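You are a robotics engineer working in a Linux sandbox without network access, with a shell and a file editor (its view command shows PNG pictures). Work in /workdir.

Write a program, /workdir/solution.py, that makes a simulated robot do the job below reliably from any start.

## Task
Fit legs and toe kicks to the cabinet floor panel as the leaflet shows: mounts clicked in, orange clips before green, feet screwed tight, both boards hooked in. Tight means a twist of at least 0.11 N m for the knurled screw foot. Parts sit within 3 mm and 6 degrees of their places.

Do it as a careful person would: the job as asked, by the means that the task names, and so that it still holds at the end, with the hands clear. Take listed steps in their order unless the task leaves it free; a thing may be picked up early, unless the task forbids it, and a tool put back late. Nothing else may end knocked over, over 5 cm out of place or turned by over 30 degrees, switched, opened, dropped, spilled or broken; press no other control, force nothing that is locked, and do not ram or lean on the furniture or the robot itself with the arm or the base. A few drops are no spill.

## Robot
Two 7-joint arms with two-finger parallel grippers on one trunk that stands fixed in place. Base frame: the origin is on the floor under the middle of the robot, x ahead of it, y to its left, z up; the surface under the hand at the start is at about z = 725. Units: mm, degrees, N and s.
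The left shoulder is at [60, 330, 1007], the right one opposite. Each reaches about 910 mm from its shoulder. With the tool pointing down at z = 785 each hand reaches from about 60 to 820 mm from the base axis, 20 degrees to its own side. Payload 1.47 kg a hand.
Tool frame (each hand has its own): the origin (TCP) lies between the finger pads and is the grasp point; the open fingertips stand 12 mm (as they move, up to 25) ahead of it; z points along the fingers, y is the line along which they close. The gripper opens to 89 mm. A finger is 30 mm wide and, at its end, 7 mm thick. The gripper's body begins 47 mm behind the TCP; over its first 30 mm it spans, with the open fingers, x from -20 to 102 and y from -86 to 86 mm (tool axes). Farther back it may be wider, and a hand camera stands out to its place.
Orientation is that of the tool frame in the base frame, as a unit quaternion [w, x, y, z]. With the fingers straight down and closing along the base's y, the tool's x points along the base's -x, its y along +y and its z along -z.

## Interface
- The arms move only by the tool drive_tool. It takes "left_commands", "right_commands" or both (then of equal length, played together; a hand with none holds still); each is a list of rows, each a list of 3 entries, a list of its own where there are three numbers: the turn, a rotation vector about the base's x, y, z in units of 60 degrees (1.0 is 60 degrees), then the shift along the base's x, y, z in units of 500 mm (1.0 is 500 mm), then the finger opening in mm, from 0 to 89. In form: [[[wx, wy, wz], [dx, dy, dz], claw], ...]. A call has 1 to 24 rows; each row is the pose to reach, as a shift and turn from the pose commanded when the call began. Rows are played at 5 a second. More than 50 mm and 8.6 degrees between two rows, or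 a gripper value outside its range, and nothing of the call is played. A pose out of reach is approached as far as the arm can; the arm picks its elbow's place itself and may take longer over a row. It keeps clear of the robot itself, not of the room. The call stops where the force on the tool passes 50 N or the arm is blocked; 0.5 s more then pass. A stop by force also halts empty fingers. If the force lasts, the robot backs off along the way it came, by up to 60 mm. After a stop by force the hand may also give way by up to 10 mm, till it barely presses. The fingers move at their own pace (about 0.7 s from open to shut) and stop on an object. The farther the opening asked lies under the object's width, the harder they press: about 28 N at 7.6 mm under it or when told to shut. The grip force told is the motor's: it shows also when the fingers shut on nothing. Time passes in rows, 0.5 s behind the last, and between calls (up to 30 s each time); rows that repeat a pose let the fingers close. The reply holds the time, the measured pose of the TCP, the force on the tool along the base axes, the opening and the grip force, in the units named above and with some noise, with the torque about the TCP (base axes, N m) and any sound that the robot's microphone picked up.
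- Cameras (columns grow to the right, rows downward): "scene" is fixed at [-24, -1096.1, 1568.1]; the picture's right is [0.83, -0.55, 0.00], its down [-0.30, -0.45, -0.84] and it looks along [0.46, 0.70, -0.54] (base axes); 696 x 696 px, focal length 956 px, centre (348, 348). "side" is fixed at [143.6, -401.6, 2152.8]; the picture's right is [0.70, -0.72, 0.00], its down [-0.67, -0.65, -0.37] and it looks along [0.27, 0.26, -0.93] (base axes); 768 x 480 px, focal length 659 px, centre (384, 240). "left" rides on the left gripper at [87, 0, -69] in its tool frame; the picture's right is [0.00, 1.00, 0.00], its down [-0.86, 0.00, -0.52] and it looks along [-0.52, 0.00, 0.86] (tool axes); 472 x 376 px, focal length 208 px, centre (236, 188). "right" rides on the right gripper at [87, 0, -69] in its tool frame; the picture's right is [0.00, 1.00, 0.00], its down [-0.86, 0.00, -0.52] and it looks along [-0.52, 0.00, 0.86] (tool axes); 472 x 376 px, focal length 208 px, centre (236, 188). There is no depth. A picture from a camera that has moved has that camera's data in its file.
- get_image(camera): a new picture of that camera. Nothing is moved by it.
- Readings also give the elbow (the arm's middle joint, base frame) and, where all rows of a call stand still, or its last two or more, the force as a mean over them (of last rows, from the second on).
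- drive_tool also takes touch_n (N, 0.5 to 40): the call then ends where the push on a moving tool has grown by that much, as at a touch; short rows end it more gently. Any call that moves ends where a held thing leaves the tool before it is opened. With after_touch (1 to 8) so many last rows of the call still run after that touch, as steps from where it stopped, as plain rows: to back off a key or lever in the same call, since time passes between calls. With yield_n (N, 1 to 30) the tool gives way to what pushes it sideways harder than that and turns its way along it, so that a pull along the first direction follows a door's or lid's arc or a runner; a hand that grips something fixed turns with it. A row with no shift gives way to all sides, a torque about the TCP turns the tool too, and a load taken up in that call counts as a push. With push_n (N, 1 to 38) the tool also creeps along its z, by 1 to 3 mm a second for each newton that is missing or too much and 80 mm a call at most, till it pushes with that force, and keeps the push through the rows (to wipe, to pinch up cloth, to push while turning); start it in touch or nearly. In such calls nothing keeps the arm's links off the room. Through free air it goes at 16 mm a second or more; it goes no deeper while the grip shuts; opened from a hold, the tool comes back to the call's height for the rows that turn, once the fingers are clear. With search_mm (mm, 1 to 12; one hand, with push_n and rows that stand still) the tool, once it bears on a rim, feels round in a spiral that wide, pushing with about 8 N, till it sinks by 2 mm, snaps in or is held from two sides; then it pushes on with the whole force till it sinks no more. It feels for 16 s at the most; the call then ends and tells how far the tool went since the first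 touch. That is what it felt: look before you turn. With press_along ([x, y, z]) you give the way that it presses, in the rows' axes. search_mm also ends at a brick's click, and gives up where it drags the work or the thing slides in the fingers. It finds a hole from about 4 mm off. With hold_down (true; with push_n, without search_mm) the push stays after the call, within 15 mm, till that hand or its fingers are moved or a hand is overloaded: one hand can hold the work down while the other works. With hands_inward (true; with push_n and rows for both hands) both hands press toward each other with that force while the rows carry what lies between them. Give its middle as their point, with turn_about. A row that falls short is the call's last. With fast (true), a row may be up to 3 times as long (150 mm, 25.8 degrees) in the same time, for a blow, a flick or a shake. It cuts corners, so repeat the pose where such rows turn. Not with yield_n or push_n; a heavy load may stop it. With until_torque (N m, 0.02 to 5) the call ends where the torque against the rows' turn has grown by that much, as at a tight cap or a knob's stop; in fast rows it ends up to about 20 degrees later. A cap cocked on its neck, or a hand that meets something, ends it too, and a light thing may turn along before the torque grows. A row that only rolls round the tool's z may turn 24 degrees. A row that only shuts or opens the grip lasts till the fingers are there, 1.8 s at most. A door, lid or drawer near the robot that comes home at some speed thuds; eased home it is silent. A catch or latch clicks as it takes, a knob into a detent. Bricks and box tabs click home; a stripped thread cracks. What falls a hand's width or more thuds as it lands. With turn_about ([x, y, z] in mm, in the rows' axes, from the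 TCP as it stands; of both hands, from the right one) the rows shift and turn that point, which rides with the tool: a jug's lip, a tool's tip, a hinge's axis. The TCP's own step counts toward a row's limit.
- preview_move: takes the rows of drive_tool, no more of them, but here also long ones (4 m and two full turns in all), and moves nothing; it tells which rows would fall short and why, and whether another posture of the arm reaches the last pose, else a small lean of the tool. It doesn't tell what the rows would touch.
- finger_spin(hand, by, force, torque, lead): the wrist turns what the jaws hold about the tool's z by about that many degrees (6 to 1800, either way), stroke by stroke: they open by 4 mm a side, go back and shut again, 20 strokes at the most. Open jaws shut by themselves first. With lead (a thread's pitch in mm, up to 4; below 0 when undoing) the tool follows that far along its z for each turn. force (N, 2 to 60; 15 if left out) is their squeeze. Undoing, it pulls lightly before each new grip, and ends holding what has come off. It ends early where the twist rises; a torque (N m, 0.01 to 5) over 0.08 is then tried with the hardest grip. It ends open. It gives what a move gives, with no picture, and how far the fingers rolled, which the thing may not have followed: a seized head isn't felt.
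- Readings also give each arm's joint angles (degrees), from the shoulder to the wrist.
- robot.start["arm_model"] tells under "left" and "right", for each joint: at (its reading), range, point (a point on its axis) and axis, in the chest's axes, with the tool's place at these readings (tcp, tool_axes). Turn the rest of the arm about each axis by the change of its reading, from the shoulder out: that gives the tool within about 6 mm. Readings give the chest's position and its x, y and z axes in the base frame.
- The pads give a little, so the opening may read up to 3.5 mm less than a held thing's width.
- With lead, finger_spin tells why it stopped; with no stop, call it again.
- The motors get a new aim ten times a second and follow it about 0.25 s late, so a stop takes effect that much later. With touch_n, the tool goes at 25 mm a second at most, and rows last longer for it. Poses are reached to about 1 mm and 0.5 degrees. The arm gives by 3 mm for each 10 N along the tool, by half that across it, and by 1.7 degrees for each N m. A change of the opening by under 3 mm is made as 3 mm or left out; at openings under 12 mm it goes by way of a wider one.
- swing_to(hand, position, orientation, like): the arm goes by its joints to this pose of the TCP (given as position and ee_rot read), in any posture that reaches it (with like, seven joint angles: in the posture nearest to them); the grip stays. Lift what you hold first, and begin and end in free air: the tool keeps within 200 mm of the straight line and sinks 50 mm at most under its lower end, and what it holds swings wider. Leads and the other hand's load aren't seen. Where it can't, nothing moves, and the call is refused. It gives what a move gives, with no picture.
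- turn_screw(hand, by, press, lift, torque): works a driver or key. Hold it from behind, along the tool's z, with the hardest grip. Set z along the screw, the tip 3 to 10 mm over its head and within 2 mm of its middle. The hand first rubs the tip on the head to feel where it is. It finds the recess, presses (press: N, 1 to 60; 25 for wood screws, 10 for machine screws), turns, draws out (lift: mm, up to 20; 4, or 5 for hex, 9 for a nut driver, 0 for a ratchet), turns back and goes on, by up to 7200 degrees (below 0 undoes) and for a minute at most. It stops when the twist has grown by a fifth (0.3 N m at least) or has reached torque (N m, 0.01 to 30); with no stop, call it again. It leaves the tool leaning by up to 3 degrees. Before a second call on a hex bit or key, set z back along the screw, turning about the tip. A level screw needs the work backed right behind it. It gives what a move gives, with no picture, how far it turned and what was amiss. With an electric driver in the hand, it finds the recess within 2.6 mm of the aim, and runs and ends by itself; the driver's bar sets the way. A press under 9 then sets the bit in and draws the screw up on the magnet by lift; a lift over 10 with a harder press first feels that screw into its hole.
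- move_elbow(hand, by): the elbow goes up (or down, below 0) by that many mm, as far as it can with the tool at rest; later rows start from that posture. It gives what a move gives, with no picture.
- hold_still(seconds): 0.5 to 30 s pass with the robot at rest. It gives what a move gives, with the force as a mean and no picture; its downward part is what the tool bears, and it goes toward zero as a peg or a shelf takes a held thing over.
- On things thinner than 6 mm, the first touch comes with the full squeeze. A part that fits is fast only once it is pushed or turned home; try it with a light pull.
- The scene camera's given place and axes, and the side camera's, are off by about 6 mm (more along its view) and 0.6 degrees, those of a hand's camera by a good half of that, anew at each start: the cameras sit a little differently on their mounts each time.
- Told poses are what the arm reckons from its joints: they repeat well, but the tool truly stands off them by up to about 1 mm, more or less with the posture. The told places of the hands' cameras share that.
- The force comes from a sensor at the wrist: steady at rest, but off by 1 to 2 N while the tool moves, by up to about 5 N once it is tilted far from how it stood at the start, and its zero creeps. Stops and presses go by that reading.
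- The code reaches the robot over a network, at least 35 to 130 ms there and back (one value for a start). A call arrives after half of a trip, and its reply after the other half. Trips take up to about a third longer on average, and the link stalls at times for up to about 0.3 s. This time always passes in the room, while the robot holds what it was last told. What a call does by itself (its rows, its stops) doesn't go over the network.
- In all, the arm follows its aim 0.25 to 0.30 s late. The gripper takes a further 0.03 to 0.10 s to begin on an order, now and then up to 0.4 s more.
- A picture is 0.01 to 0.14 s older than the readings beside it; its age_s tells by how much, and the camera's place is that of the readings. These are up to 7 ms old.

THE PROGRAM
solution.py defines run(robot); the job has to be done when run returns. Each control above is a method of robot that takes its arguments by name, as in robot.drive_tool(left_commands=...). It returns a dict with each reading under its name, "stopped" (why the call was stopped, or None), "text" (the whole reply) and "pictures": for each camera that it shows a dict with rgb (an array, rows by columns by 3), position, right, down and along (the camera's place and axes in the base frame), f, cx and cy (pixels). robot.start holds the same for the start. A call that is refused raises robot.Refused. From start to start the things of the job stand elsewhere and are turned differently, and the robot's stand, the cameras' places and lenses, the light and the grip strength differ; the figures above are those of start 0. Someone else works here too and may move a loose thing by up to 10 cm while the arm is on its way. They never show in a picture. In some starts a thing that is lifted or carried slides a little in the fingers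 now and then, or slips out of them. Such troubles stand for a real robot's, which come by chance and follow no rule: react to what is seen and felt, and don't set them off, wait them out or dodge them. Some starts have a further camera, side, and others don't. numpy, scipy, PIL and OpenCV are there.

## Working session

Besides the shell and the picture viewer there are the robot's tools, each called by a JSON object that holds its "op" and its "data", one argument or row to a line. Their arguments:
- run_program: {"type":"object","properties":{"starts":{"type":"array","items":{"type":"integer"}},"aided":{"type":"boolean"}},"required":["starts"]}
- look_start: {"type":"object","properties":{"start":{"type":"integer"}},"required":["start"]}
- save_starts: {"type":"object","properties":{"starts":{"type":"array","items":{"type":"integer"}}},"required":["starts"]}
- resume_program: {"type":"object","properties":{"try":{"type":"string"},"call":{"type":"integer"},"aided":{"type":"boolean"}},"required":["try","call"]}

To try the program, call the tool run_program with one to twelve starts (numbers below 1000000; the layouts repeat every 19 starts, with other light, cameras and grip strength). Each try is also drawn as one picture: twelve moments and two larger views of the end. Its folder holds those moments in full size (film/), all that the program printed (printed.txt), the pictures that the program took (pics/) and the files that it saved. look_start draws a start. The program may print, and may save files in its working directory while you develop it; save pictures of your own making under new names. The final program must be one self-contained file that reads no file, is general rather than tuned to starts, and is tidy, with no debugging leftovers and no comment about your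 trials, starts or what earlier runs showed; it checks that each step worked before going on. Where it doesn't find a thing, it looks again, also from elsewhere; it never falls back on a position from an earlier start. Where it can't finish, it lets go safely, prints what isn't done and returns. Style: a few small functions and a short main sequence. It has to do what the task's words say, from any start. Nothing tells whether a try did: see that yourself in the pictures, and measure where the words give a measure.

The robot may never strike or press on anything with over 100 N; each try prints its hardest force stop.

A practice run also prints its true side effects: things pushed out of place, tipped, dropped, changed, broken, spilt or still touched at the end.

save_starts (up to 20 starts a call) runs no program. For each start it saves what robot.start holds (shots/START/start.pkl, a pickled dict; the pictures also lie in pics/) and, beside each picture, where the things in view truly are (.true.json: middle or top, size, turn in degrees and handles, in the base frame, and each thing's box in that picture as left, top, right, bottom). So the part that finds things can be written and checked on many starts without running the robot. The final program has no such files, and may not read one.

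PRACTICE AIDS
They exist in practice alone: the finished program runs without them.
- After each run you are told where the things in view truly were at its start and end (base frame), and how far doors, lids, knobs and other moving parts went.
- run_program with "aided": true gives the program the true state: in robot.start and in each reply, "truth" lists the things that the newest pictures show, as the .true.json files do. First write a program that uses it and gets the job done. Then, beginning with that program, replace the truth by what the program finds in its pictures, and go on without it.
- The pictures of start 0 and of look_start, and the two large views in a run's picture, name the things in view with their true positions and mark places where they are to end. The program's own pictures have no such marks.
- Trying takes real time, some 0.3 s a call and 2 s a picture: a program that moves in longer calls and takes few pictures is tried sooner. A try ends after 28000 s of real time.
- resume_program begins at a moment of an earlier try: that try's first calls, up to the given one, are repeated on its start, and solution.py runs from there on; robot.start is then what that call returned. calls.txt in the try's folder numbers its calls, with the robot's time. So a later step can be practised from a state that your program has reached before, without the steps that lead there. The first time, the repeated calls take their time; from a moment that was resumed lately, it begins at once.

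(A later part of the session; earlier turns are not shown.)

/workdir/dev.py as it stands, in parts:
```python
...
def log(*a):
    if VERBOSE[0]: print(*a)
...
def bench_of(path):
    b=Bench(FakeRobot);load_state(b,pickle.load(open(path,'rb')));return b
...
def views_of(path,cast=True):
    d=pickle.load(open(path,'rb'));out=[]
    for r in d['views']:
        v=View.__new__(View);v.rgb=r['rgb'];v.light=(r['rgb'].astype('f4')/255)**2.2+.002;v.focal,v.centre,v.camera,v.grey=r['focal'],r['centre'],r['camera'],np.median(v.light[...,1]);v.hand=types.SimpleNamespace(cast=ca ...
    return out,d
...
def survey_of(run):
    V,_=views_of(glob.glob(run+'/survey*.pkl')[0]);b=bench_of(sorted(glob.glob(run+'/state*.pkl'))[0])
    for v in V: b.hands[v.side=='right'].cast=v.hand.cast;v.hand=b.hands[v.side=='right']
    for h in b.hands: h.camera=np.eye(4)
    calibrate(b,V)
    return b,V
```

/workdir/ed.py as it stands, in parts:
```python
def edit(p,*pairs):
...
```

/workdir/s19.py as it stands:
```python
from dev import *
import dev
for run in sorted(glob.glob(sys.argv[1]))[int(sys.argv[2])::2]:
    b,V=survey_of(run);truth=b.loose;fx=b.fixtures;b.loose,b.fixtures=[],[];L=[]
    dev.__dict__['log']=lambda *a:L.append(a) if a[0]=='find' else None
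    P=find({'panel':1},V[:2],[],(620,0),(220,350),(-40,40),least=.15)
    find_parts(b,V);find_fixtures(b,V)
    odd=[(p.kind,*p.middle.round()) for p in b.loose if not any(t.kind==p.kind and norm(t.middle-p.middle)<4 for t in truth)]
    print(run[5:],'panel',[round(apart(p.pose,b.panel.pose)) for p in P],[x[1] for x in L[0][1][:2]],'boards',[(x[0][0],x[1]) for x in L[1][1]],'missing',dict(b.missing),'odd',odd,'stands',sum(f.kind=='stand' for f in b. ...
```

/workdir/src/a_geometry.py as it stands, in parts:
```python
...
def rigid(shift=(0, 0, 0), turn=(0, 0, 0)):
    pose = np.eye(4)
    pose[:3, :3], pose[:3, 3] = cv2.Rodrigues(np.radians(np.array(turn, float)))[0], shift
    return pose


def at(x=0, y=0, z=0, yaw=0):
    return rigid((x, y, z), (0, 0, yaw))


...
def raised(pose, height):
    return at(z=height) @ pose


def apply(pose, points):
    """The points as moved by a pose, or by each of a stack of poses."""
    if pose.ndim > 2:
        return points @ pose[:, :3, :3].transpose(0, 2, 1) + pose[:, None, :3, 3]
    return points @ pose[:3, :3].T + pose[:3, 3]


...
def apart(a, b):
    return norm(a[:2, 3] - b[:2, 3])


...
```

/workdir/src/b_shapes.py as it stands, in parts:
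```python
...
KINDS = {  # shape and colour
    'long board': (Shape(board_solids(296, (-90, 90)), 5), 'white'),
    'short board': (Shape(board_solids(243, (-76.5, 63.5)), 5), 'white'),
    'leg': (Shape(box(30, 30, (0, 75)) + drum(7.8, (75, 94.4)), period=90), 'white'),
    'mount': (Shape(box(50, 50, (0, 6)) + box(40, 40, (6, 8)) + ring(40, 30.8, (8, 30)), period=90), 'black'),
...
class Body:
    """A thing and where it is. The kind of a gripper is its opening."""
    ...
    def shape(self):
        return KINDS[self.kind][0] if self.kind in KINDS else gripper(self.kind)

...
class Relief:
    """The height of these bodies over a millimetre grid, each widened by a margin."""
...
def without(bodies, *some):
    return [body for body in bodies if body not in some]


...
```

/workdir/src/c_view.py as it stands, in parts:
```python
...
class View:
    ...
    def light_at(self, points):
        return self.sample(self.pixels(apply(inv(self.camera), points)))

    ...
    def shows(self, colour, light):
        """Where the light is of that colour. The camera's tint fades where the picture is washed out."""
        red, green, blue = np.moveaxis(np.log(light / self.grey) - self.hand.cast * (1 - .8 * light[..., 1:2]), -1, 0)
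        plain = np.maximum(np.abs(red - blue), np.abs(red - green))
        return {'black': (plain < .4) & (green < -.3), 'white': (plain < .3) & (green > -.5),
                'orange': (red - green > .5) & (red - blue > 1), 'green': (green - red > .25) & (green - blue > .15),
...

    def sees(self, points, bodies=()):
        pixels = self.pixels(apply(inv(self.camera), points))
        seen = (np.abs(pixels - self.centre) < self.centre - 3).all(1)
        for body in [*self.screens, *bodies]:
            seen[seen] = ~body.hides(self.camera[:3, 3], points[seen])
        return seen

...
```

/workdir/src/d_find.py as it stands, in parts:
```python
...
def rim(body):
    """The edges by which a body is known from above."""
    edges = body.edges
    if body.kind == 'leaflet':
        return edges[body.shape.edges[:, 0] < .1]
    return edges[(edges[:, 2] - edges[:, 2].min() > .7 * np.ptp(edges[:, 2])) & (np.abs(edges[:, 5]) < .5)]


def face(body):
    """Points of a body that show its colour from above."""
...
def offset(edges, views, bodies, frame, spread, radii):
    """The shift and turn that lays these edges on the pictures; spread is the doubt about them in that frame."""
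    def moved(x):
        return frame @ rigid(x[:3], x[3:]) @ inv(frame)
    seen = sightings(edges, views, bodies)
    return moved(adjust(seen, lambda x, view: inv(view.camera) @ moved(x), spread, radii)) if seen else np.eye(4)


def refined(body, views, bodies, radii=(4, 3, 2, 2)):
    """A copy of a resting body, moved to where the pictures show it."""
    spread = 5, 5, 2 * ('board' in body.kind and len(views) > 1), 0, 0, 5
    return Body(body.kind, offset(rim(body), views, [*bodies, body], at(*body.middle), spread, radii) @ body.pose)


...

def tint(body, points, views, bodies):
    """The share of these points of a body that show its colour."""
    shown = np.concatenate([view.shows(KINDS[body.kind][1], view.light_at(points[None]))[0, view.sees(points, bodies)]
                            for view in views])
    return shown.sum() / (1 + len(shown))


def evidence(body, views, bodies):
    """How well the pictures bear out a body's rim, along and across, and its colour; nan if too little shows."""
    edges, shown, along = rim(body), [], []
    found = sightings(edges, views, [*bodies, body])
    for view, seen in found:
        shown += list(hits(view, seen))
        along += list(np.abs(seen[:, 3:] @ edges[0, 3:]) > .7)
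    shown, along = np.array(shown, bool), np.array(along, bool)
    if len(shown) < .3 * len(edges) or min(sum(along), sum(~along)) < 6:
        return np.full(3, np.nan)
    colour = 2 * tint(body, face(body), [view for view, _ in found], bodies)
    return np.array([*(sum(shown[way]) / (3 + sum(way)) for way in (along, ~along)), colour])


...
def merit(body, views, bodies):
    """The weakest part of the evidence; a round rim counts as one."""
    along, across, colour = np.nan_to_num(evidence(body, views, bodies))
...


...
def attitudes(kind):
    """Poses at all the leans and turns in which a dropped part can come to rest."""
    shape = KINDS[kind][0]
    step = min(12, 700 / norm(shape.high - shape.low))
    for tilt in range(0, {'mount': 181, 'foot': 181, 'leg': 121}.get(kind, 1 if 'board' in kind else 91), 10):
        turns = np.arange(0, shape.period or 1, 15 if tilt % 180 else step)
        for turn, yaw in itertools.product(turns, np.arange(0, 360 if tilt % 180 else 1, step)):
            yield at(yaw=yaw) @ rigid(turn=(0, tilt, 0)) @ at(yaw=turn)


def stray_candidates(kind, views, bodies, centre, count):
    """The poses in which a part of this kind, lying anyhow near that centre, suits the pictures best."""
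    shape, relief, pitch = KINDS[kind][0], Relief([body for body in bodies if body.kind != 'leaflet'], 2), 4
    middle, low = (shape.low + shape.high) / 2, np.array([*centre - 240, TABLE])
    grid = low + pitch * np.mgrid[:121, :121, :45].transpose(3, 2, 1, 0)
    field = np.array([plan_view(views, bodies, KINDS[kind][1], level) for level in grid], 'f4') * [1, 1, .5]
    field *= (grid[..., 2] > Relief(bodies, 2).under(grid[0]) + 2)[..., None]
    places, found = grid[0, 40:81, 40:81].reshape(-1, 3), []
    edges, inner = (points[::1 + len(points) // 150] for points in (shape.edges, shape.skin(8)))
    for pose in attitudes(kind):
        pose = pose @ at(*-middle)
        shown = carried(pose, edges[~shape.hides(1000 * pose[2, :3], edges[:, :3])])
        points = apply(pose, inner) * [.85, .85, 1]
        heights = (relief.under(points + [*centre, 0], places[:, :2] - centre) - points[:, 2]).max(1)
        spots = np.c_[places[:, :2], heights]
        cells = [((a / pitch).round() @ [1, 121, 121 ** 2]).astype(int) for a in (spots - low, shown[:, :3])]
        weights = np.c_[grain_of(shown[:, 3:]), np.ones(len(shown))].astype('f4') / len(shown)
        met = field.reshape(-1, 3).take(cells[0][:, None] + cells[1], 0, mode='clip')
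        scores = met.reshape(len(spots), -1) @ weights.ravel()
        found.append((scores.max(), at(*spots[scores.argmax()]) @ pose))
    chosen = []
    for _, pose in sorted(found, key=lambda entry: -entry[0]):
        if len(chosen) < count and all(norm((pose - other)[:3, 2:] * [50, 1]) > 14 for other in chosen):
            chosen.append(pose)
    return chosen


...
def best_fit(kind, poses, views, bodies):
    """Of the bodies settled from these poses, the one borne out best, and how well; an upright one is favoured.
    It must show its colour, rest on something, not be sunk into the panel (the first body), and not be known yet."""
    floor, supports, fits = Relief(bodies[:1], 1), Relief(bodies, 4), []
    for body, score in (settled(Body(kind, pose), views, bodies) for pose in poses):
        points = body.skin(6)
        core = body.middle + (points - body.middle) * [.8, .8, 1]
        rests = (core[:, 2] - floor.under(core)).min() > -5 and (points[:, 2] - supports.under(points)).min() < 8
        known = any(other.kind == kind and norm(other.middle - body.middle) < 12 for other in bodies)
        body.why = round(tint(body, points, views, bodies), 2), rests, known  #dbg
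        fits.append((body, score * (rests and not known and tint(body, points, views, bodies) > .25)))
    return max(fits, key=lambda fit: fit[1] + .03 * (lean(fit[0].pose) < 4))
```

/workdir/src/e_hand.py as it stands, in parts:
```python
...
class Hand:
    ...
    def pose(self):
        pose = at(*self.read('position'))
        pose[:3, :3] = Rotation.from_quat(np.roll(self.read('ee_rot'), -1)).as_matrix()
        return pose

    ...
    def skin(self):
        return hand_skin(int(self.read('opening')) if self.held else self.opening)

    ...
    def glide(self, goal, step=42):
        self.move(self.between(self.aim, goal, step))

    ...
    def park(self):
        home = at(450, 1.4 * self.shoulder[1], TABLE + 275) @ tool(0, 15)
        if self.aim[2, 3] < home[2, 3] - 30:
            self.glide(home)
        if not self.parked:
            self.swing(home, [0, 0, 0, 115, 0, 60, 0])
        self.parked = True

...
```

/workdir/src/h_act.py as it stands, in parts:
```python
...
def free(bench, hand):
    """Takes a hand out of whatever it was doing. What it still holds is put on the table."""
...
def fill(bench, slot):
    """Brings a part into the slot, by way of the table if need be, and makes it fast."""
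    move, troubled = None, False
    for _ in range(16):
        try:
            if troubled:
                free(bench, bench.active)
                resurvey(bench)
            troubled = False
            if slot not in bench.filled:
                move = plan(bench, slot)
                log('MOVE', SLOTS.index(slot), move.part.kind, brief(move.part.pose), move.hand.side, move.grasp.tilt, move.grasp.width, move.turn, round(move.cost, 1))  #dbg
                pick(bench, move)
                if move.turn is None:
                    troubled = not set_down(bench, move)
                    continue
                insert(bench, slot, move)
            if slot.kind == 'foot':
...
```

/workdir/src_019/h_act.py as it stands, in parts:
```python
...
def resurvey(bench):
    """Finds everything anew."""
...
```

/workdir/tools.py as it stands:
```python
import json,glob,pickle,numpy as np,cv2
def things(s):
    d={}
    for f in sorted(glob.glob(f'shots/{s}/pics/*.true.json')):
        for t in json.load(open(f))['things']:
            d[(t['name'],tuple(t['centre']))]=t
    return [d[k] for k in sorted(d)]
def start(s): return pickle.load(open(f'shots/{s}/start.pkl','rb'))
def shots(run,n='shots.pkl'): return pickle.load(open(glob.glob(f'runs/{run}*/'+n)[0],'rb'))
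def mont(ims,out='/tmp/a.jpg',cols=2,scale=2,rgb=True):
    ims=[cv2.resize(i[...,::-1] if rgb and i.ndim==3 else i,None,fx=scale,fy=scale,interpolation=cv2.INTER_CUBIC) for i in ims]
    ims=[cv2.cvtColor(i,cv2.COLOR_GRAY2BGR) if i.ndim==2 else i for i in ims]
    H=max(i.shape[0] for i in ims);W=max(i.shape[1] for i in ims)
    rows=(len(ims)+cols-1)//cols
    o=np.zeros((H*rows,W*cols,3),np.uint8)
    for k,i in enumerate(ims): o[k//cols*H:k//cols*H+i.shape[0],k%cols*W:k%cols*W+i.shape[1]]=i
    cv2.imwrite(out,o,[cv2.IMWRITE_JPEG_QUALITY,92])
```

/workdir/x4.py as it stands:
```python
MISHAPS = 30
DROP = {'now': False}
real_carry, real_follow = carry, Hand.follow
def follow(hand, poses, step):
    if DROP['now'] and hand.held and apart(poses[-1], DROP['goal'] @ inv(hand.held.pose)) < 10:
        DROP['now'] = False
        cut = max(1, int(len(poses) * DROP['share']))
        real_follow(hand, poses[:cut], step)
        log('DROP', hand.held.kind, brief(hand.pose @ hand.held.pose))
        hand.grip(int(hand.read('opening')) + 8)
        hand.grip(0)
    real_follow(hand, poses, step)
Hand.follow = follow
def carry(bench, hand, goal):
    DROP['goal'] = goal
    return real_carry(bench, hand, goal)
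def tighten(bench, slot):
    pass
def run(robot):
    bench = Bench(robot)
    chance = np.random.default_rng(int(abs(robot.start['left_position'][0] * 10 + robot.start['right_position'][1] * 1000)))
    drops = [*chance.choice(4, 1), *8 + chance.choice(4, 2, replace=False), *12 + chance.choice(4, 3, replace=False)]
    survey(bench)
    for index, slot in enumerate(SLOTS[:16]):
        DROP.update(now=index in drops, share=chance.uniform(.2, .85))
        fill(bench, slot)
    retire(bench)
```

```bash
cd /workdir && cat > s26.py <<'EOF'
from dev import *
def align(panel,views,bodies):
    for v in views: v.camera=inv(offset(rim(panel),[v],bodies,v.camera,(1,1,1,.2,.2,.2),(3,2,2)))@v.camera
def black(body,V):
    P=body.skin(3);P=P[(np.abs(P[:,2]-body.pose[2,3]-72)<.1)&(apply(inv(body.pose),P)[:,1]>9)]
    s=np.concatenate([v.shows('black',v.light_at(P[None]))[0,v.sees(P,[body])] for v in V]);return s.sum()/(1+len(s))
files=[]
for run in sorted(glob.glob('runs/02[46]_*')): files+=sorted(glob.glob(run+'/resurveyall*'))[:1]+glob.glob(run+'/survey*')[:'026' in run]
for f in files[int(sys.argv[1])::2]:
    run=f.rsplit('/',1)[0];sts=sorted(glob.glob(run+'/state*'));n=int(f[-8:-4]);b=bench_of([s for s in sts if int(s[-8:-4])>=n][0])
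    V=survey_of(run)[1] if '/survey' in f else views_of(f)[0];o=[f[9:-4]]
    for k in 0,1:
        if k: align(b.panel,V,b.work)
        T=[refined(p,V,without(b.bodies,p)) for p in b.loose if not p.astray]
        if not k: o.append('black '+str([(round(black(p,V),2),round(black(Body(p.kind,p.pose@at(yaw=180)),V),2)) for p in T if 'board' in p.kind]))
        S=[(p.kind,merit(p,V,[x for x in b.bodies if apart(x.pose,p.pose)>5 or x.kind=='stand'])) for p in T]
        o.append(str([round(s,2) for kk,s in S if 'board' in kk])+' min %.2f mean %.2f'%(min([s for kk,s in S if 'board' not in kk]+[1]),np.mean([s for kk,s in S])))
    print(*o,sep=' | ',flush=True)
EOF
export OMP_NUM_THREADS=1; (python3 s26.py 0 > /tmp/o1.txt 2>&1 & python3 s26.py 1 > /tmp/o2.txt 2>&1; wait; sort /tmp/o1.txt /tmp/o2.txt | sed 's/np.float64//g')
```

```text
start104/resurveyall0387 | black [(0.78, 0.04), (0.83, 0.02)] | [0.78, 0.75] min 0.77 mean 0.87 | [0.77, 0.76] min 0.77 mean 0.87
start105/resurveyall0594 | black [(0.79, 0.1)] | [0.86] min 0.64 mean 0.77 | [0.86] min 0.62 mean 0.76
start111/resurveyall0232 | black [(0.77, 0.01), (0.5, 0.01)] | [0.87, 0.74] min 0.72 mean 0.85 | [0.91, 0.78] min 0.72 mean 0.85
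start112/resurveyall0142 | black [(0.85, 0.06), (0.85, 0.0)] | [0.73, 0.69] min 0.74 mean 0.85 | [0.69, 0.72] min 0.74 mean 0.86
start114/resurveyall0242 | black [(0.76, 0.0), (0.81, 0.05)] | [0.84, 0.8] min 0.69 mean 0.83 | [0.84, 0.86] min 0.66 mean 0.86
start115/resurveyall0541 | black [(0.67, 0.0), (0.72, 0.0)] | [0.85, 0.9] min 0.63 mean 0.78 | [0.8, 0.87] min 0.51 mean 0.73
start200/resurveyall0405 | black [(0.81, 0.0), (0.79, 0.05)] | [0.81, 0.79] min 0.73 mean 0.83 | [0.78, 0.84] min 0.70 mean 0.83
start200/survey0079 | black [(0.82, 0.0), (0.74, 0.04)] | [0.8, 0.77] min 0.71 mean 0.86 | [0.81, 0.85] min 0.73 mean 0.88
start201/resurveyall0391 | black [(0.81, 0.04), (0.82, 0.01)] | [0.88, 0.82] min 0.74 mean 0.86 | [0.84, 0.82] min 0.73 mean 0.87
start201/survey0079 | black [(0.82, 0.05), (0.87, 0.01)] | [0.89, 0.86] min 0.76 mean 0.89 | [0.89, 0.81] min 0.79 mean 0.90
start202/resurveyall0228 | black [(0.78, 0.04), (0.67, 0.12)] | [0.82, 0.79] min 0.70 mean 0.82 | [0.88, 0.8] min 0.72 mean 0.87
start202/survey0079 | black [(0.85, 0.02), (0.72, 0.1)] | [0.83, 0.78] min 0.73 mean 0.85 | [0.88, 0.83] min 0.73 mean 0.89
start203/resurveyall0195 | black [(0.78, 0.0), (0.81, 0.0)] | [0.86, 0.74] min 0.72 mean 0.85 | [0.86, 0.78] min 0.66 mean 0.86
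start203/survey0079 | black [(0.81, 0.0), (0.83, 0.01)] | [0.89, 0.77] min 0.76 mean 0.87 | [0.87, 0.78] min 0.74 mean 0.88
start204/resurveyall0158 | black [(0.81, 0.05), (0.81, 0.03)] | [0.85, 0.79] min 0.69 mean 0.82 | [0.86, 0.66] min 0.57 mean 0.78
start204/survey0079 | black [(0.77, 0.03), (0.82, 0.02)] | [0.69, 0.73] min 0.60 mean 0.82 | [0.84, 0.71] min 0.32 mean 0.79
start205/resurveyall0424 | black [(0.75, 0.0), (0.78, 0.0)] | [0.81, 0.74] min 0.61 mean 0.80 | [0.81, 0.78] min 0.66 mean 0.84
start205/survey0081 | black [(0.74, 0.0), (0.78, 0.0)] | [0.86, 0.76] min 0.72 mean 0.87 | [0.84, 0.79] min 0.77 mean 0.90
start206/resurveyall0430 | black [(0.41, 0.01), (0.83, 0.0)] | [0.87, 0.57] min 0.65 mean 0.79 | [0.83, 0.85] min 0.74 mean 0.85
start206/survey0079 | black [(0.37, 0.01), (0.82, 0.0)] | [0.85, 0.69] min 0.59 mean 0.82 | [0.81, 0.82] min 0.71 mean 0.87
start207/resurveyall0235 | black [(0.85, 0.17), (0.87, 0.0)] | [0.73, 0.67] min 0.53 mean 0.79 | [0.78, 0.67] min 0.58 mean 0.84
start207/survey0079 | black [(0.86, 0.0), (0.83, 0.12)] | [0.74, 0.7] min 0.73 mean 0.81 | [0.79, 0.7] min 0.76 mean 0.86
start208/resurveyall0208 | black [(0.77, 0.02), (0.82, 0.03)] | [0.84, 0.79] min 0.67 mean 0.83 | [0.8, 0.81] min 0.76 mean 0.85
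start208/survey0079 | black [(0.79, 0.0), (0.78, 0.04)] | [0.84, 0.78] min 0.68 mean 0.82 | [0.85, 0.86] min 0.70 mean 0.86
start209/resurveyall0406 | black [(0.77, 0.07), (0.75, 0.0)] | [0.85, 0.8] min 0.77 mean 0.85 | [0.89, 0.83] min 0.75 mean 0.86
start209/survey0079 | black [(0.75, 0.05), (0.8, 0.0)] | [0.9, 0.8] min 0.69 mean 0.87 | [0.9, 0.86] min 0.68 mean 0.88
```

```bash
cd /workdir && cat > /tmp/e.py <<'EOF'
from ed import edit
edit('src/d_find.py',
('''def tint(body, points, views, bodies):
    """The share of these points of a body that show its colour."""
    shown = np.concatenate([view.shows(KINDS[body.kind][1], view.light_at(points[None]))[0, view.sees(points, bodies)]
                            for view in views])
''','''def tint(colour, points, views, bodies):
    """The share of these points that show that colour."""
    shown = np.concatenate([view.shows(colour, view.light_at(points[None]))[0, view.sees(points, bodies)]
                            for view in views])
'''),
("2 * tint(body, face(body),","2 * tint(KINDS[body.kind][1], face(body),"),
("body.why = round(tint(body, points","body.why = round(tint(KINDS[kind][1], points"),
('''        fits.append((body, score * (rests and not known and tint(body, points, views, bodies) > .25)))
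''','''        fits.append((body, score * (rests and not known and tint(KINDS[kind][1], points, views, bodies) > .25)))
'''),
('''    """The weakest part of the evidence; a round rim counts as one."""
''','''    """The weakest part of the evidence; a round rim counts as one. Black brackets tell a board's kind and side."""
'''),
('''    return min(colour, min(along, across) if body.shape.period else (along + across) / 2)
''','''    score = min(colour, min(along, across) if body.shape.period else (along + across) / 2)
    if 'board' in body.kind:
        brackets = apply(body.pose, body.shape.skin(3)[(body.shape.skin(3)[:, 1:] > [9, 71]).all(1)])
        score += .3 * tint('black', brackets, views, [*bodies, body]) - .1
    return score
'''),
('''    for tilt in range(0, {'mount': 181, 'foot': 181, 'leg': 121}.get(kind, 1 if 'board' in kind else 91), 10):''',
'''    for tilt in range(0, 1 if 'board' in kind else 91 if 'clip' in kind else 181, 10):'''),
('''    shape, relief, pitch = KINDS[kind][0], Relief([body for body in bodies if body.kind != 'leaflet'], 2), 4
''','''    shape, pitch = KINDS[kind][0], 4
    relief = Relief([body for body in bodies if body.kind not in ('leaflet', 'stand')], 2)
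'''))
edit('src/h_act.py',('''                free(bench, bench.active)
                resurvey(bench)
''','''                free(bench, bench.active)
                bench.active.park()
                resurvey(bench)
'''))
edit('x4.py',("        log('DROP',","        if hand.held.kind in ('leg', 'mount'): hand.glide(raised(hand.aim, 70) @ rigid(turn=(0, 15, 0)))\n        log('DROP',"),
("[*chance.choice(4, 1), *8 + chance.choice(4, 2, replace=False), *12 + chance.choice(4, 3, replace=False)]","[*chance.choice(4, 1), *4 + chance.choice(4, 1), *12 + chance.choice(4, 3, replace=False)]"),
("MISHAPS = 30","MISHAPS = 12"))
EOF
PYTHONPATH=. python3 /tmp/e.py; export OMP_NUM_THREADS=1; (python3 s19.py 'runs/026_start*' 0 > /tmp/o1.txt 2>&1 & python3 s19.py 'runs/026_start*' 1 > /tmp/o2.txt 2>&1; wait; sed 's/np.float64//g' /tmp/o1.txt /tmp/o2.txt); python3 build.py x4.py
```

```text
026_start200 panel [0] [0.98, 0.35] boards [('l', 0.93), ('s', 0.89), ('s', 0.55), ('s', 0.46)] missing {} odd [] stands 2 0.24
026_start202 panel [0] [0.96, 0.35] boards [('s', 0.99), ('l', 0.9), ('l', 0.68), ('l', 0.42)] missing {} odd [] stands 3 0.87
026_start204 panel [35] [0.95, 0.32] boards [('l', 0.88), ('s', 0.84), ('s', 0.48), ('l', 0.42)] missing {} odd [('leg', 769.0, 70.0, 772.0), ('mount', 423.0, 101.0, 740.0), ('mount', 516.0, 103.0, 740.0), ('mount', 461.0, 285.0, 740.0)] stands 3 0.65
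026_start206 panel [0] [0.96, 0.31] boards [('s', 0.86), ('l', 0.84), ('l', 0.52), ('s', 0.46)] missing {} odd [] stands 3 0.9
026_start208 panel [0] [0.98, 0.33] boards [('l', 0.97), ('s', 0.92), ('s', 0.46), ('s', 0.43)] missing {} odd [] stands 2 0.18
026_start201 panel [0] [0.95, 0.39] boards [('s', 1.03), ('l', 1.03), ('l', 0.65), ('s', 0.61)] missing {} odd [] stands 2 0.29
026_start203 panel [0] [0.99, 0.33] boards [('l', 1.03), ('s', 0.92), ('s', 0.48), ('l', 0.41)] missing {} odd [] stands 2 0.6
026_start205 panel [0] [0.98, 0.31] boards [('s', 0.96), ('l', 0.88), ('s', 0.55), ('l', 0.45)] missing {} odd [] stands 3 0.97
026_start207 panel [0] [0.97, 0.34] boards [('s', 0.89), ('l', 0.85), ('s', 0.51), ('l', 0.42)] missing {} odd [] stands 4 0.91
026_start209 panel [0] [0.96, 0.33] boards [('s', 1.03), ('l', 0.93), ('l', 0.51), ('s', 0.42)] missing {} odd [] stands 2 0.25
1741 lines
```

```bash
cd /workdir && ls && wc -l src/*.py solution.py && cat x4.py
```

```text
build.py
cal0.pkl
cal1.pkl
cals.pkl
dev.py
e1.py
e2.py
e3.py
e4.py
e5.py
e6.py
e7.py
ed.py
fitx.py
lay.py
lg.sh
m1.py
m2.py
m3.py
m4.py
m5.py
mk.sh
mock.py
mot.py
p1.py
p2.py
pics
r25.sh
res.py
runs
s1.py
s10.py
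s11.py
s12.py
s13.py
s14.py
s15.py
s16.py
s17.py
s18.py
s19.py
s2.py
s20.py
s21.py
s22.py
s23.py
s24.py
s25.py
s26.py
s3.py
s4.py
s5.py
s6.py
s7.py
s8.py
s9.py
shots
solution.py
src
src_019
src_020
src_021
src_024
start0
t1.py
t10.py
t11.py
t12.py
t13.py
t14.py
t15.py
t16.py
t17.py
t18.py
t19.py
t2.py
t20.py
t21.py
t22.py
t23.py
t24.py
t25.py
t26.py
t27.py
t28.py
t3.py
t4.py
t5.py
t6.py
t7.py
t8.py
t9.py
tools.py
v1.py
v2.py
v3.py
v4.py
v5.py
v6.py
v7.py
x1.py
x2.py
x3.py
x4.py
   147 src/a_geometry.py
   140 src/b_shapes.py
   115 src/c_view.py
   222 src/d_find.py
   144 src/e_hand.py
   207 src/f_bench.py
   251 src/g_plan.py
   401 src/h_act.py
    77 src/z_debug.py
  1741 solution.py
  3445 total
MISHAPS = 12
DROP = {'now': False}
real_carry, real_follow = carry, Hand.follow
def follow(hand, poses, step):
    if DROP['now'] and hand.held and apart(poses[-1], DROP['goal'] @ inv(hand.held.pose)) < 10:
        DROP['now'] = False
        cut = max(1, int(len(poses) * DROP['share']))
        real_follow(hand, poses[:cut], step)
        if hand.held.kind in ('leg', 'mount'): hand.glide(raised(hand.aim, 70) @ rigid(turn=(0, 15, 0)))
        log('DROP', hand.held.kind, brief(hand.pose @ hand.held.pose))
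        hand.grip(int(hand.read('opening')) + 8)
        hand.grip(0)
    real_follow(hand, poses, step)
Hand.follow = follow
def carry(bench, hand, goal):
    DROP['goal'] = goal
    return real_carry(bench, hand, goal)
def tighten(bench, slot):
    pass
def run(robot):
    bench = Bench(robot)
    chance = np.random.default_rng(int(abs(robot.start['left_position'][0] * 10 + robot.start['right_position'][1] * 1000)))
    drops = [*chance.choice(4, 1), *4 + chance.choice(4, 1), *12 + chance.choice(4, 3, replace=False)]
    survey(bench)
    for index, slot in enumerate(SLOTS[:16]):
        DROP.update(now=index in drops, share=chance.uniform(.2, .85))
        fill(bench, slot)
    retire(bench)
```

```bash
cd /workdir && cat src/a_geometry.py src/b_shapes.py src/c_view.py
```

```text
"""Fits mounts, legs, clips, feet and toe kicks to the cabinet floor panel. Units: mm, degrees, N."""
import contextlib
import itertools
from collections import Counter
from dataclasses import dataclass
from functools import cache

import cv2
import numpy as np
from numpy.linalg import inv, norm
from scipy.spatial.transform import Rotation

TABLE = 725
WRIST = 247  # from the TCP back to the wrist's bend
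OPEN = 88


class Mishap(Exception):
    """A step went wrong, or something is not where it was seen."""


# ---------------------------------------------------------------- poses (4 x 4 matrices)

def rigid(shift=(0, 0, 0), turn=(0, 0, 0)):
    pose = np.eye(4)
    pose[:3, :3], pose[:3, 3] = cv2.Rodrigues(np.radians(np.array(turn, float)))[0], shift
    return pose


def at(x=0, y=0, z=0, yaw=0):
    return rigid((x, y, z), (0, 0, yaw))


def tool(yaw, tilt):
    """A hand that points down, with its camera toward yaw and its fingers swung that way by tilt."""
    return at(yaw=yaw) @ rigid(turn=(0, -tilt, 0)) @ np.diag([1, -1, -1, 1])


def raised(pose, height):
    return at(z=height) @ pose


def apply(pose, points):
    """The points as moved by a pose, or by each of a stack of poses."""
    if pose.ndim > 2:
        return points @ pose[:, :3, :3].transpose(0, 2, 1) + pose[:, None, :3, 3]
    return points @ pose[:3, :3].T + pose[:3, 3]


def carried(pose, edges):
    """Like apply(), for rows of a point and a tangent."""
    return np.c_[apply(pose, edges[:, :3]), edges[:, 3:] @ pose[:3, :3].T]


def turn_of(pose):
    return Rotation.from_matrix(pose[:3, :3]).as_rotvec(degrees=True)


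def heading(vector):
    return np.degrees(np.arctan2(vector[1], vector[0]))


def lean(pose):
    return np.degrees(np.arccos(np.clip(pose[2, 2], -1, 1)))


def apart(a, b):
    return norm(a[:2, 3] - b[:2, 3])


def part_way(start, goal, share):
    """The pose that lies that share of the way from start to goal."""
    step = inv(start) @ goal
    return start @ rigid(share * step[:3, 3], share * turn_of(step))


# ---------------------------------------------------------------- shapes

def box(x, y, z):
    """A solid row: middle, half size, 0. Each argument is a width about zero or a (low, high) pair."""
    low, high = np.array([(-s / 2, s / 2) if np.isscalar(s) else sorted(s) for s in (x, y, z)]).T
    return [[*(low + high) / 2, *(high - low) / 2, 0]]


def drum(radius, z, x=0, y=0):
    """A solid row like that of box(), for an upright cylinder."""
    return [[x, y, np.mean(z), radius, radius, (z[1] - z[0]) / 2, 1]]


def ring(outer, inner, z):
    return [row for s in (-.5, .5) for row in
            box((s * inner, s * outer), outer, z) + box(inner, (s * inner, s * outer), z)]


class Shape:
    """Boxes and drums in one piece, with points and tangents along its edges. It repeats every period degrees."""

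    def __init__(self, solids, spacing=3., period=360):
        self.solids, self.period = np.array(solids, float), period
        self.middles, self.halves, self.round = self.solids[:, :3], self.solids[:, 3:6], self.solids[:, 6] > 0
        self.low, self.high = (self.middles - self.halves).min(0), (self.middles + self.halves).max(0)
        self.edges = np.vstack([self.solid_edges(row, spacing) for row in self.solids])

    def solid_edges(self, row, spacing):
        middle, half, rows = row[:3], row[3:6], []
        if row[6]:
            a = np.linspace(0, 2 * np.pi, int(2 * np.pi * half[0] / spacing) + 4, endpoint=False)
            out, tangent = np.c_[np.cos(a), np.sin(a), 0 * a], np.c_[-np.sin(a), np.cos(a), 0 * a]
            rows = [np.c_[middle + out * half[0] + [0, 0, s * half[2]], tangent, out] for s in (-1, 1)]
        else:
            for axis, s, t in itertools.product(range(3), (-1, 1), (-1, 1)):
                tangent, u, v = np.roll(np.eye(3), -axis, 0)
                count = int(round(2 * half[axis] / spacing))
                steps = ((np.arange(count) + .5) / max(count, 1) * 2 - 1)[:, None]
                points = middle + (s * u + t * v + steps * tangent) * half
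                rows.append(np.c_[points, np.tile([*tangent, *u], (count, 1))])
        rows = np.vstack(rows)
        u, v = rows[:, 6:] * .1, np.cross(rows[:, 3:6], rows[:, 6:]) * .1
        filled = sum(self.contains(rows[:, :3] + s * u + t * v) for s in (-1, 1) for t in (-1, 1))
        return rows[filled == 1, :6]

    @cache
    def skin(self, spacing):
        """Points all over the faces."""
        points = []
        for middle, half, is_drum in zip(self.middles, self.halves, self.round):
            axes = [np.linspace(-1, 1, int(2 * h / spacing) + 2) for h in half]
            grid = np.stack(np.meshgrid(*axes), -1).reshape(-1, 3)
            grid = grid[np.abs(grid).max(1) == 1]
            if is_drum:
                grid[:, :2] /= np.maximum(norm(grid[:, :2], axis=1), 1)[:, None]
            points.append(middle + half * grid)
        return np.vstack(points)

    def contains(self, points):
        d = np.abs(points[:, None] - self.middles) / self.halves
        return ((d.max(2) < 1) & ~(self.round & (np.hypot(d[..., 0], d[..., 1]) > 1))).any(1)

    def hides(self, eye, points):
        """Which points lie behind this body for the eye; both in the body's frame."""
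        start, ray = (eye - self.middles) / (self.halves - .2), (points - eye)[:, None] / (self.halves - .2) + 1e-9
        near, far = -start / ray - 1 / np.abs(ray), -start / ray + 1 / np.abs(ray)
        a, b = (ray[..., :2] ** 2).sum(2), (ray * start)[..., :2].sum(2)
        root = np.sqrt(np.maximum(b * b - a * ((start[:, :2] ** 2).sum(1) - 1), 0))
        near[:, self.round, 0] = ((-b - root) / a)[:, self.round]
        far[:, self.round, 0] = ((root - b) / a)[:, self.round]
        return (np.maximum(near.max(2), 0) < np.minimum(far.min(2), 1)).any(1)


def panel_solids():
    solids = box(260, 300, (0, 12))
    for y in ((-150, -115.3), (-64.7, 64.7), (115.3, 150)):
        solids += box(260, y, (12, 18))
    for x, y in itertools.product(((-130, -95.3), (-44.7, 44.7), (95.3, 130)), ((-115.3, -64.7), (64.7, 115.3))):
        solids += box(x, y, (12, 18))
    return solids + box((-96.7, -73), 89.6, (18, 18.2))


def board_solids(length, pins):
    return box(length, 12, (0, 100)) + [row for x in pins for row in
                                        box((x - 9, x + 9), (6, 22), (58, 72)) + drum(3, (27.5, 58), x, 16)]


def finger_reach(opening):
    """How far the fingertips stand ahead of the TCP."""
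    return -29.9 + np.sqrt(55 ** 2 - (opening / 2 - 9) ** 2)


@cache
def gripper(opening):
    tip, gap = finger_reach(opening), opening / 2
    solids = box(44, 100, (-77, -47)) + box(80, 124, (-150, -70))
    for s in (-1, 1):
        for width, thickness, z in (30, 8, (tip - 18, tip)), (30, 14, (tip - 38, tip - 18)), \
                                   (32, 28, (tip - 52, tip - 36)), (36, 42, (-100, tip - 50)):
            solids += box(width, (s * gap, s * (gap + thickness)), z)
    return Shape(solids, 1000)


@cache
def hand_skin(opening):
    """Points all over the gripper, its camera and the wrist, whose joint hangs low when the hand is tilted."""
    rest = (box((78, 118), 36, (-100, -55)) + box((40, 100), 30, (-130, -90)) + box((-62, -35), 44, (-118, -72))
            + drum(52, (-290, -150)))
    joint = Shape(drum(126, (-400, -222)) + drum(101, (-222, -197)), 1000).skin(20)
    return np.r_[gripper(opening).skin(10), Shape(rest, 1000).skin(14), joint[joint[:, 0] < -40]]


CLIP = Shape(ring(40, 30.6, (0, 14)) + box((20, 32.35), 24.4, (0, 14)) + box((39.65, 44.6), 24.4, (0, 14))
             + box((32.35, 39.65), (5.2, 12.2), (0, 14)) + box((32.35, 39.65), (-12.2, -5.2), (0, 14)), 2.5)
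KINDS = {  # shape and colour
    'long board': (Shape(board_solids(296, (-90, 90)), 5), 'white'),
    'short board': (Shape(board_solids(243, (-76.5, 63.5)), 5), 'white'),
    'leg': (Shape(box(30, 30, (0, 75)) + drum(7.8, (75, 94.4)), period=90), 'white'),
    'mount': (Shape(box(50, 50, (0, 6)) + box(40, 40, (6, 8)) + ring(40, 30.8, (8, 30)), period=90), 'black'),
    'foot': (Shape(drum(15, (0, 24)) + drum(24.4, (24, 36)) + drum(10, (-.2, 0)), 2, period=0), 'black'),
    'orange clip': (CLIP, 'orange'),
    'green clip': (CLIP, 'green'),
    'panel': (Shape(panel_solids(), 8), 'wood'),
    'stand': (Shape(box(80, (6.5, 27.5), (0, 20)) + box(80, (-27.5, -6.5), (0, 20)), 4, period=180), 'wood'),
    'leaflet': (Shape(box((0, .5), 428, (0, 320)), 20), 'white'),
    'next bay': (Shape(box(600, (0, 150), (0, 75)), 1000), None),
}


@dataclass(eq=False)
class Body:
    """A thing and where it is. The kind of a gripper is its opening."""
    kind: object
    pose: np.ndarray

    @property
    def shape(self):
        return KINDS[self.kind][0] if self.kind in KINDS else gripper(self.kind)

    @property
    def middle(self):
        return apply(self.pose, (self.shape.low + self.shape.high) / 2)

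    @property
    def edges(self):
        return carried(self.pose, self.shape.edges)

    @property
    def astray(self):
        """Whether a loose part leans, or lies on something."""
        return lean(self.pose) > 1 or self.pose[2, 3] > TABLE + 8

    def skin(self, spacing):
        return apply(self.pose, self.shape.skin(spacing))

    def hides(self, eye, points):
        rays, back, radius = points - eye, inv(self.pose), norm(self.shape.high - self.shape.low) / 2
        near = norm(np.cross(rays, self.middle - eye), axis=1) < norm(rays, axis=1) * radius
        if near.any():
            near[near] = self.shape.hides(apply(back, eye), apply(back, points[near]))
        return near


class Relief:
    """The height of these bodies over a millimetre grid, each widened by a margin."""

    def __init__(self, bodies, margin):
        points, self.heights = np.vstack([body.skin(2) for body in bodies]), np.full((1100, 1700), TABLE, 'f4')
        np.maximum.at(self.heights.ravel(), self.cells(points), points[:, 2].astype('f4'))
        self.heights = cv2.dilate(self.heights, cv2.getStructuringElement(cv2.MORPH_ELLIPSE, (2 * margin + 1,) * 2))
        self.margin = margin

    def cells(self, points):
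        return np.clip(points[..., :2] + [-149.5, 850.5], 0, [1099, 1699]).astype(int) @ [1700, 1]

    def under(self, points, shifts=np.zeros(2)):
        """The heights under the points, for each of the shifts (x, y)."""
        return self.heights.take(self.cells(points) + shifts.round().astype(int)[..., None, :] @ [1700, 1], mode='clip')

    def clear(self, pose, points):
        """Whether the points can come straight down to that pose."""
        points = apply(pose, points)
        heights = self.under(points)
        return (points[:, 2] > heights + (self.margin - 2) * (heights > TABLE) - .01).all()


def without(bodies, *some):
    return [body for body in bodies if body not in some]


# ---------------------------------------------------------------- the leaflet's steps

@dataclass(eq=False)
class Slot:
    """Where a part goes on the panel, and the heights over that seat at which it meets the rims that take it."""
    kind: str
    seat: np.ndarray
    rims: tuple
    host: str


CORNERS = [(70, -90), (-70, -90), (70, 90), (-70, 90)]
SLOTS = [*(Slot('mount', at(x, y, 12), (6,), 'panel') for x, y in CORNERS),
         *(Slot('leg', at(x, y, 20), (22,), 'mount') for x, y in CORNERS),
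         *(Slot('orange clip', at(-70, y, 42, 180), (53,), 'leg') for y in (90, -90)),
         Slot('green clip', at(70, -90, 42, -90), (53,), 'leg'),
         Slot('green clip', at(-70, -90, 56, -90), (39,), 'leg'),
         *(Slot('foot', at(x, -y, 107), (8,), 'leg') for x, y in CORNERS),
         Slot('long board', at(-122, 0, 18, -90), (10.5,), 'orange clip'),
         Slot('short board', at(6.8, -142, 18), (24.5, 10.5), 'green clip')]
THREAD, PITCH, TIGHT = 12, 2, .17  # of a foot: its way down, its way for each turn, and the twist aimed at (N m)


# ---------------------------------------------------------------- seeing

def camera_of(picture):
    axes = np.transpose([picture[name] for name in ('right', 'down', 'along')])
    return rigid(picture['position'], Rotation.from_matrix(axes).as_rotvec(degrees=True))


class View:
    """A hand's picture, the pose of its camera, and the bodies known to stand in it."""

    def __init__(self, picture, hand):
        self.light = (picture['rgb'].astype('f4') / 255) ** 2.2 + .002
        self.grey = np.median(self.light[..., 1])
        self.focal, self.centre = picture['f'], np.array([picture['cx'], picture['cy']]) - .5
        self.hand, self.camera = hand, hand.pose @ hand.camera
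        self.screens = [Body(int(hand.read('opening')), hand.pose)]

    def pixels(self, points):
        """Of points in the camera's frame."""
        return self.focal * points[..., :2] / np.maximum(points[..., 2:], 1) + self.centre

    def sample(self, pixels):
        light = cv2.remap(self.light, pixels.astype('f4'), None, cv2.INTER_CUBIC, borderMode=cv2.BORDER_REPLICATE)
        return np.maximum(light, .002)

    def light_at(self, points):
        return self.sample(self.pixels(apply(inv(self.camera), points)))

    def cast(self):
        """The camera's tint, from how it shows the grey of the open fingers."""
        fingers = Shape(box(20, (46, 52), (-15, 8)) + box(20, (-52, -46), (-15, 8)), 1000).skin(3)
        light = self.light_at(apply(self.screens[0].pose, fingers)[None])[0]
        return np.log(np.median(light / light[:, 1:2], 0) / [1.06, 1, .92])

    def shows(self, colour, light):
        """Where the light is of that colour. The camera's tint fades where the picture is washed out."""
        red, green, blue = np.moveaxis(np.log(light / self.grey) - self.hand.cast * (1 - .8 * light[..., 1:2]), -1, 0)
        plain = np.maximum(np.abs(red - blue), np.abs(red - green))
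        return {'black': (plain < .4) & (green < -.3), 'white': (plain < .3) & (green > -.5),
                'orange': (red - green > .5) & (red - blue > 1), 'green': (green - red > .25) & (green - blue > .15),
                'wood': ((red - blue > .1) | (light[..., 1] > .9)) & (green > .3)}[colour]

    def sees(self, points, bodies=()):
        pixels = self.pixels(apply(inv(self.camera), points))
        seen = (np.abs(pixels - self.centre) < self.centre - 3).all(1)
        for body in [*self.screens, *bodies]:
            seen[seen] = ~body.hides(self.camera[:3, 3], points[seen])
        return seen

    def profiles(self, edges, relative, radius):
        """For edges at a pose in the camera's frame: their pixels, their normals, and at half-pixel steps along
        each normal the contrast of the picture's edges, and how far beside that step they lie."""
        pixels = self.pixels(apply(relative, edges[:, :3]))
        along = self.pixels(apply(relative, edges[:, :3] + .1 * edges[:, 3:])) - pixels
        along /= norm(along, axis=1)[:, None] + 1e-9
        normals, steps = along[:, ::-1] * [1, -1], np.arange(-radius - 1, radius + 1.1, .5)
        across = steps[:, None] * normals[:, None]
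        light = sum(self.sample((pixels + k * along)[:, None] + across) for k in (-1, 0, 1)) / 3
        contrast = 100 * norm(light[:, 2:] - light[:, :-2], axis=2) / light.mean((1, 2))[:, None] ** .7
        left, middle, right = contrast[:, :-2], contrast[:, 1:-1], contrast[:, 2:]
        beside = (left - right) / np.minimum(4 * (left + right - 2 * middle), -1e-6)
        return pixels, normals, middle * (middle >= left) * (middle > right), beside

    def match(self, edges, relative, radius):
        """The picture's nearest strong edge across each model edge: normal, offset along it, and if there is one."""
        pixels, normals, peaks, beside = self.profiles(edges, relative, radius)
        steps = np.arange(-radius, radius + .1, .5)
        peaks = peaks * np.exp(-(steps / radius) ** 2)
        best = np.arange(len(edges)), peaks.argmax(1)
        return normals, (pixels * normals).sum(1) + steps[best[1]] + beside[best], peaks[best] > 6


def adjust(sightings, relative, spread, radii):
    """The parameters x, near zero within their spread, that lay each (view, edges) true at relative(x, view)."""
    spread = np.array(spread, float)
    free, x = np.diag(spread)[spread > 0], np.zeros(len(spread))
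    for radius in radii:
        matches = [view.match(edges, relative(x, view), radius) for view, edges in sightings]

        def misses(x):
            return np.concatenate([
                ((view.pixels(apply(relative(x, view), edges[:, :3])) * normals).sum(1) - offsets)[found]
                for (view, edges), (normals, offsets, found) in zip(sightings, matches)])
        miss, step, drift = misses(x), np.zeros(len(free)), x[spread > 0] / spread[spread > 0]
        slopes = np.transpose([(misses(x + 1e-4 * axis) - miss) / 1e-4 for axis in free])
        for _ in range(5):
            weighted = slopes.T / (1 + ((miss + slopes @ step) / max(.3, radius / 4)) ** 2)
            step = -np.linalg.solve(weighted @ slopes + np.eye(len(free)), weighted @ miss + drift)
        x = x + step @ free
    return x


def grain(light):
    """The direction of a picture's edges (doubled angle), each counting up to one."""
    gx, gy = (cv2.Sobel(light ** .3, -1, k, 1 - k, scale=5) for k in (1, 0))
    xx, yy, xy = (cv2.transform(product, np.ones((1, 3))) for product in (gx * gx, gy * gy, gx * gy))
    return np.dstack([xx - yy, 2 * xy]) / (xx + yy + 1)[..., None]


def grain_of(tangents):
    """What grain() gives for edges that run that way."""
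    return np.stack([tangents[..., 1] ** 2 - tangents[..., 0] ** 2, -2 * tangents[..., 0] * tangents[..., 1]], -1)


def plan_view(views, bodies, colour, grid):
    """What the views agree on over a level grid of points: the grain, and that colour."""
    total, count, coarse = 0, .5, grid[::4, ::4]
    for view in views:
        seen = view.sees(coarse.reshape(-1, 3), bodies).reshape(coarse.shape[:2]).astype('f4')
        seen = cv2.resize(cv2.erode(seen, np.ones((2, 2))), grid.shape[1::-1])[..., None]
        light = view.light_at(grid)
        total, count = total + seen * np.dstack([grain(light), view.shows(colour, light)]), count + seen
    return cv2.GaussianBlur(total / count, (0, 0), .7)
```

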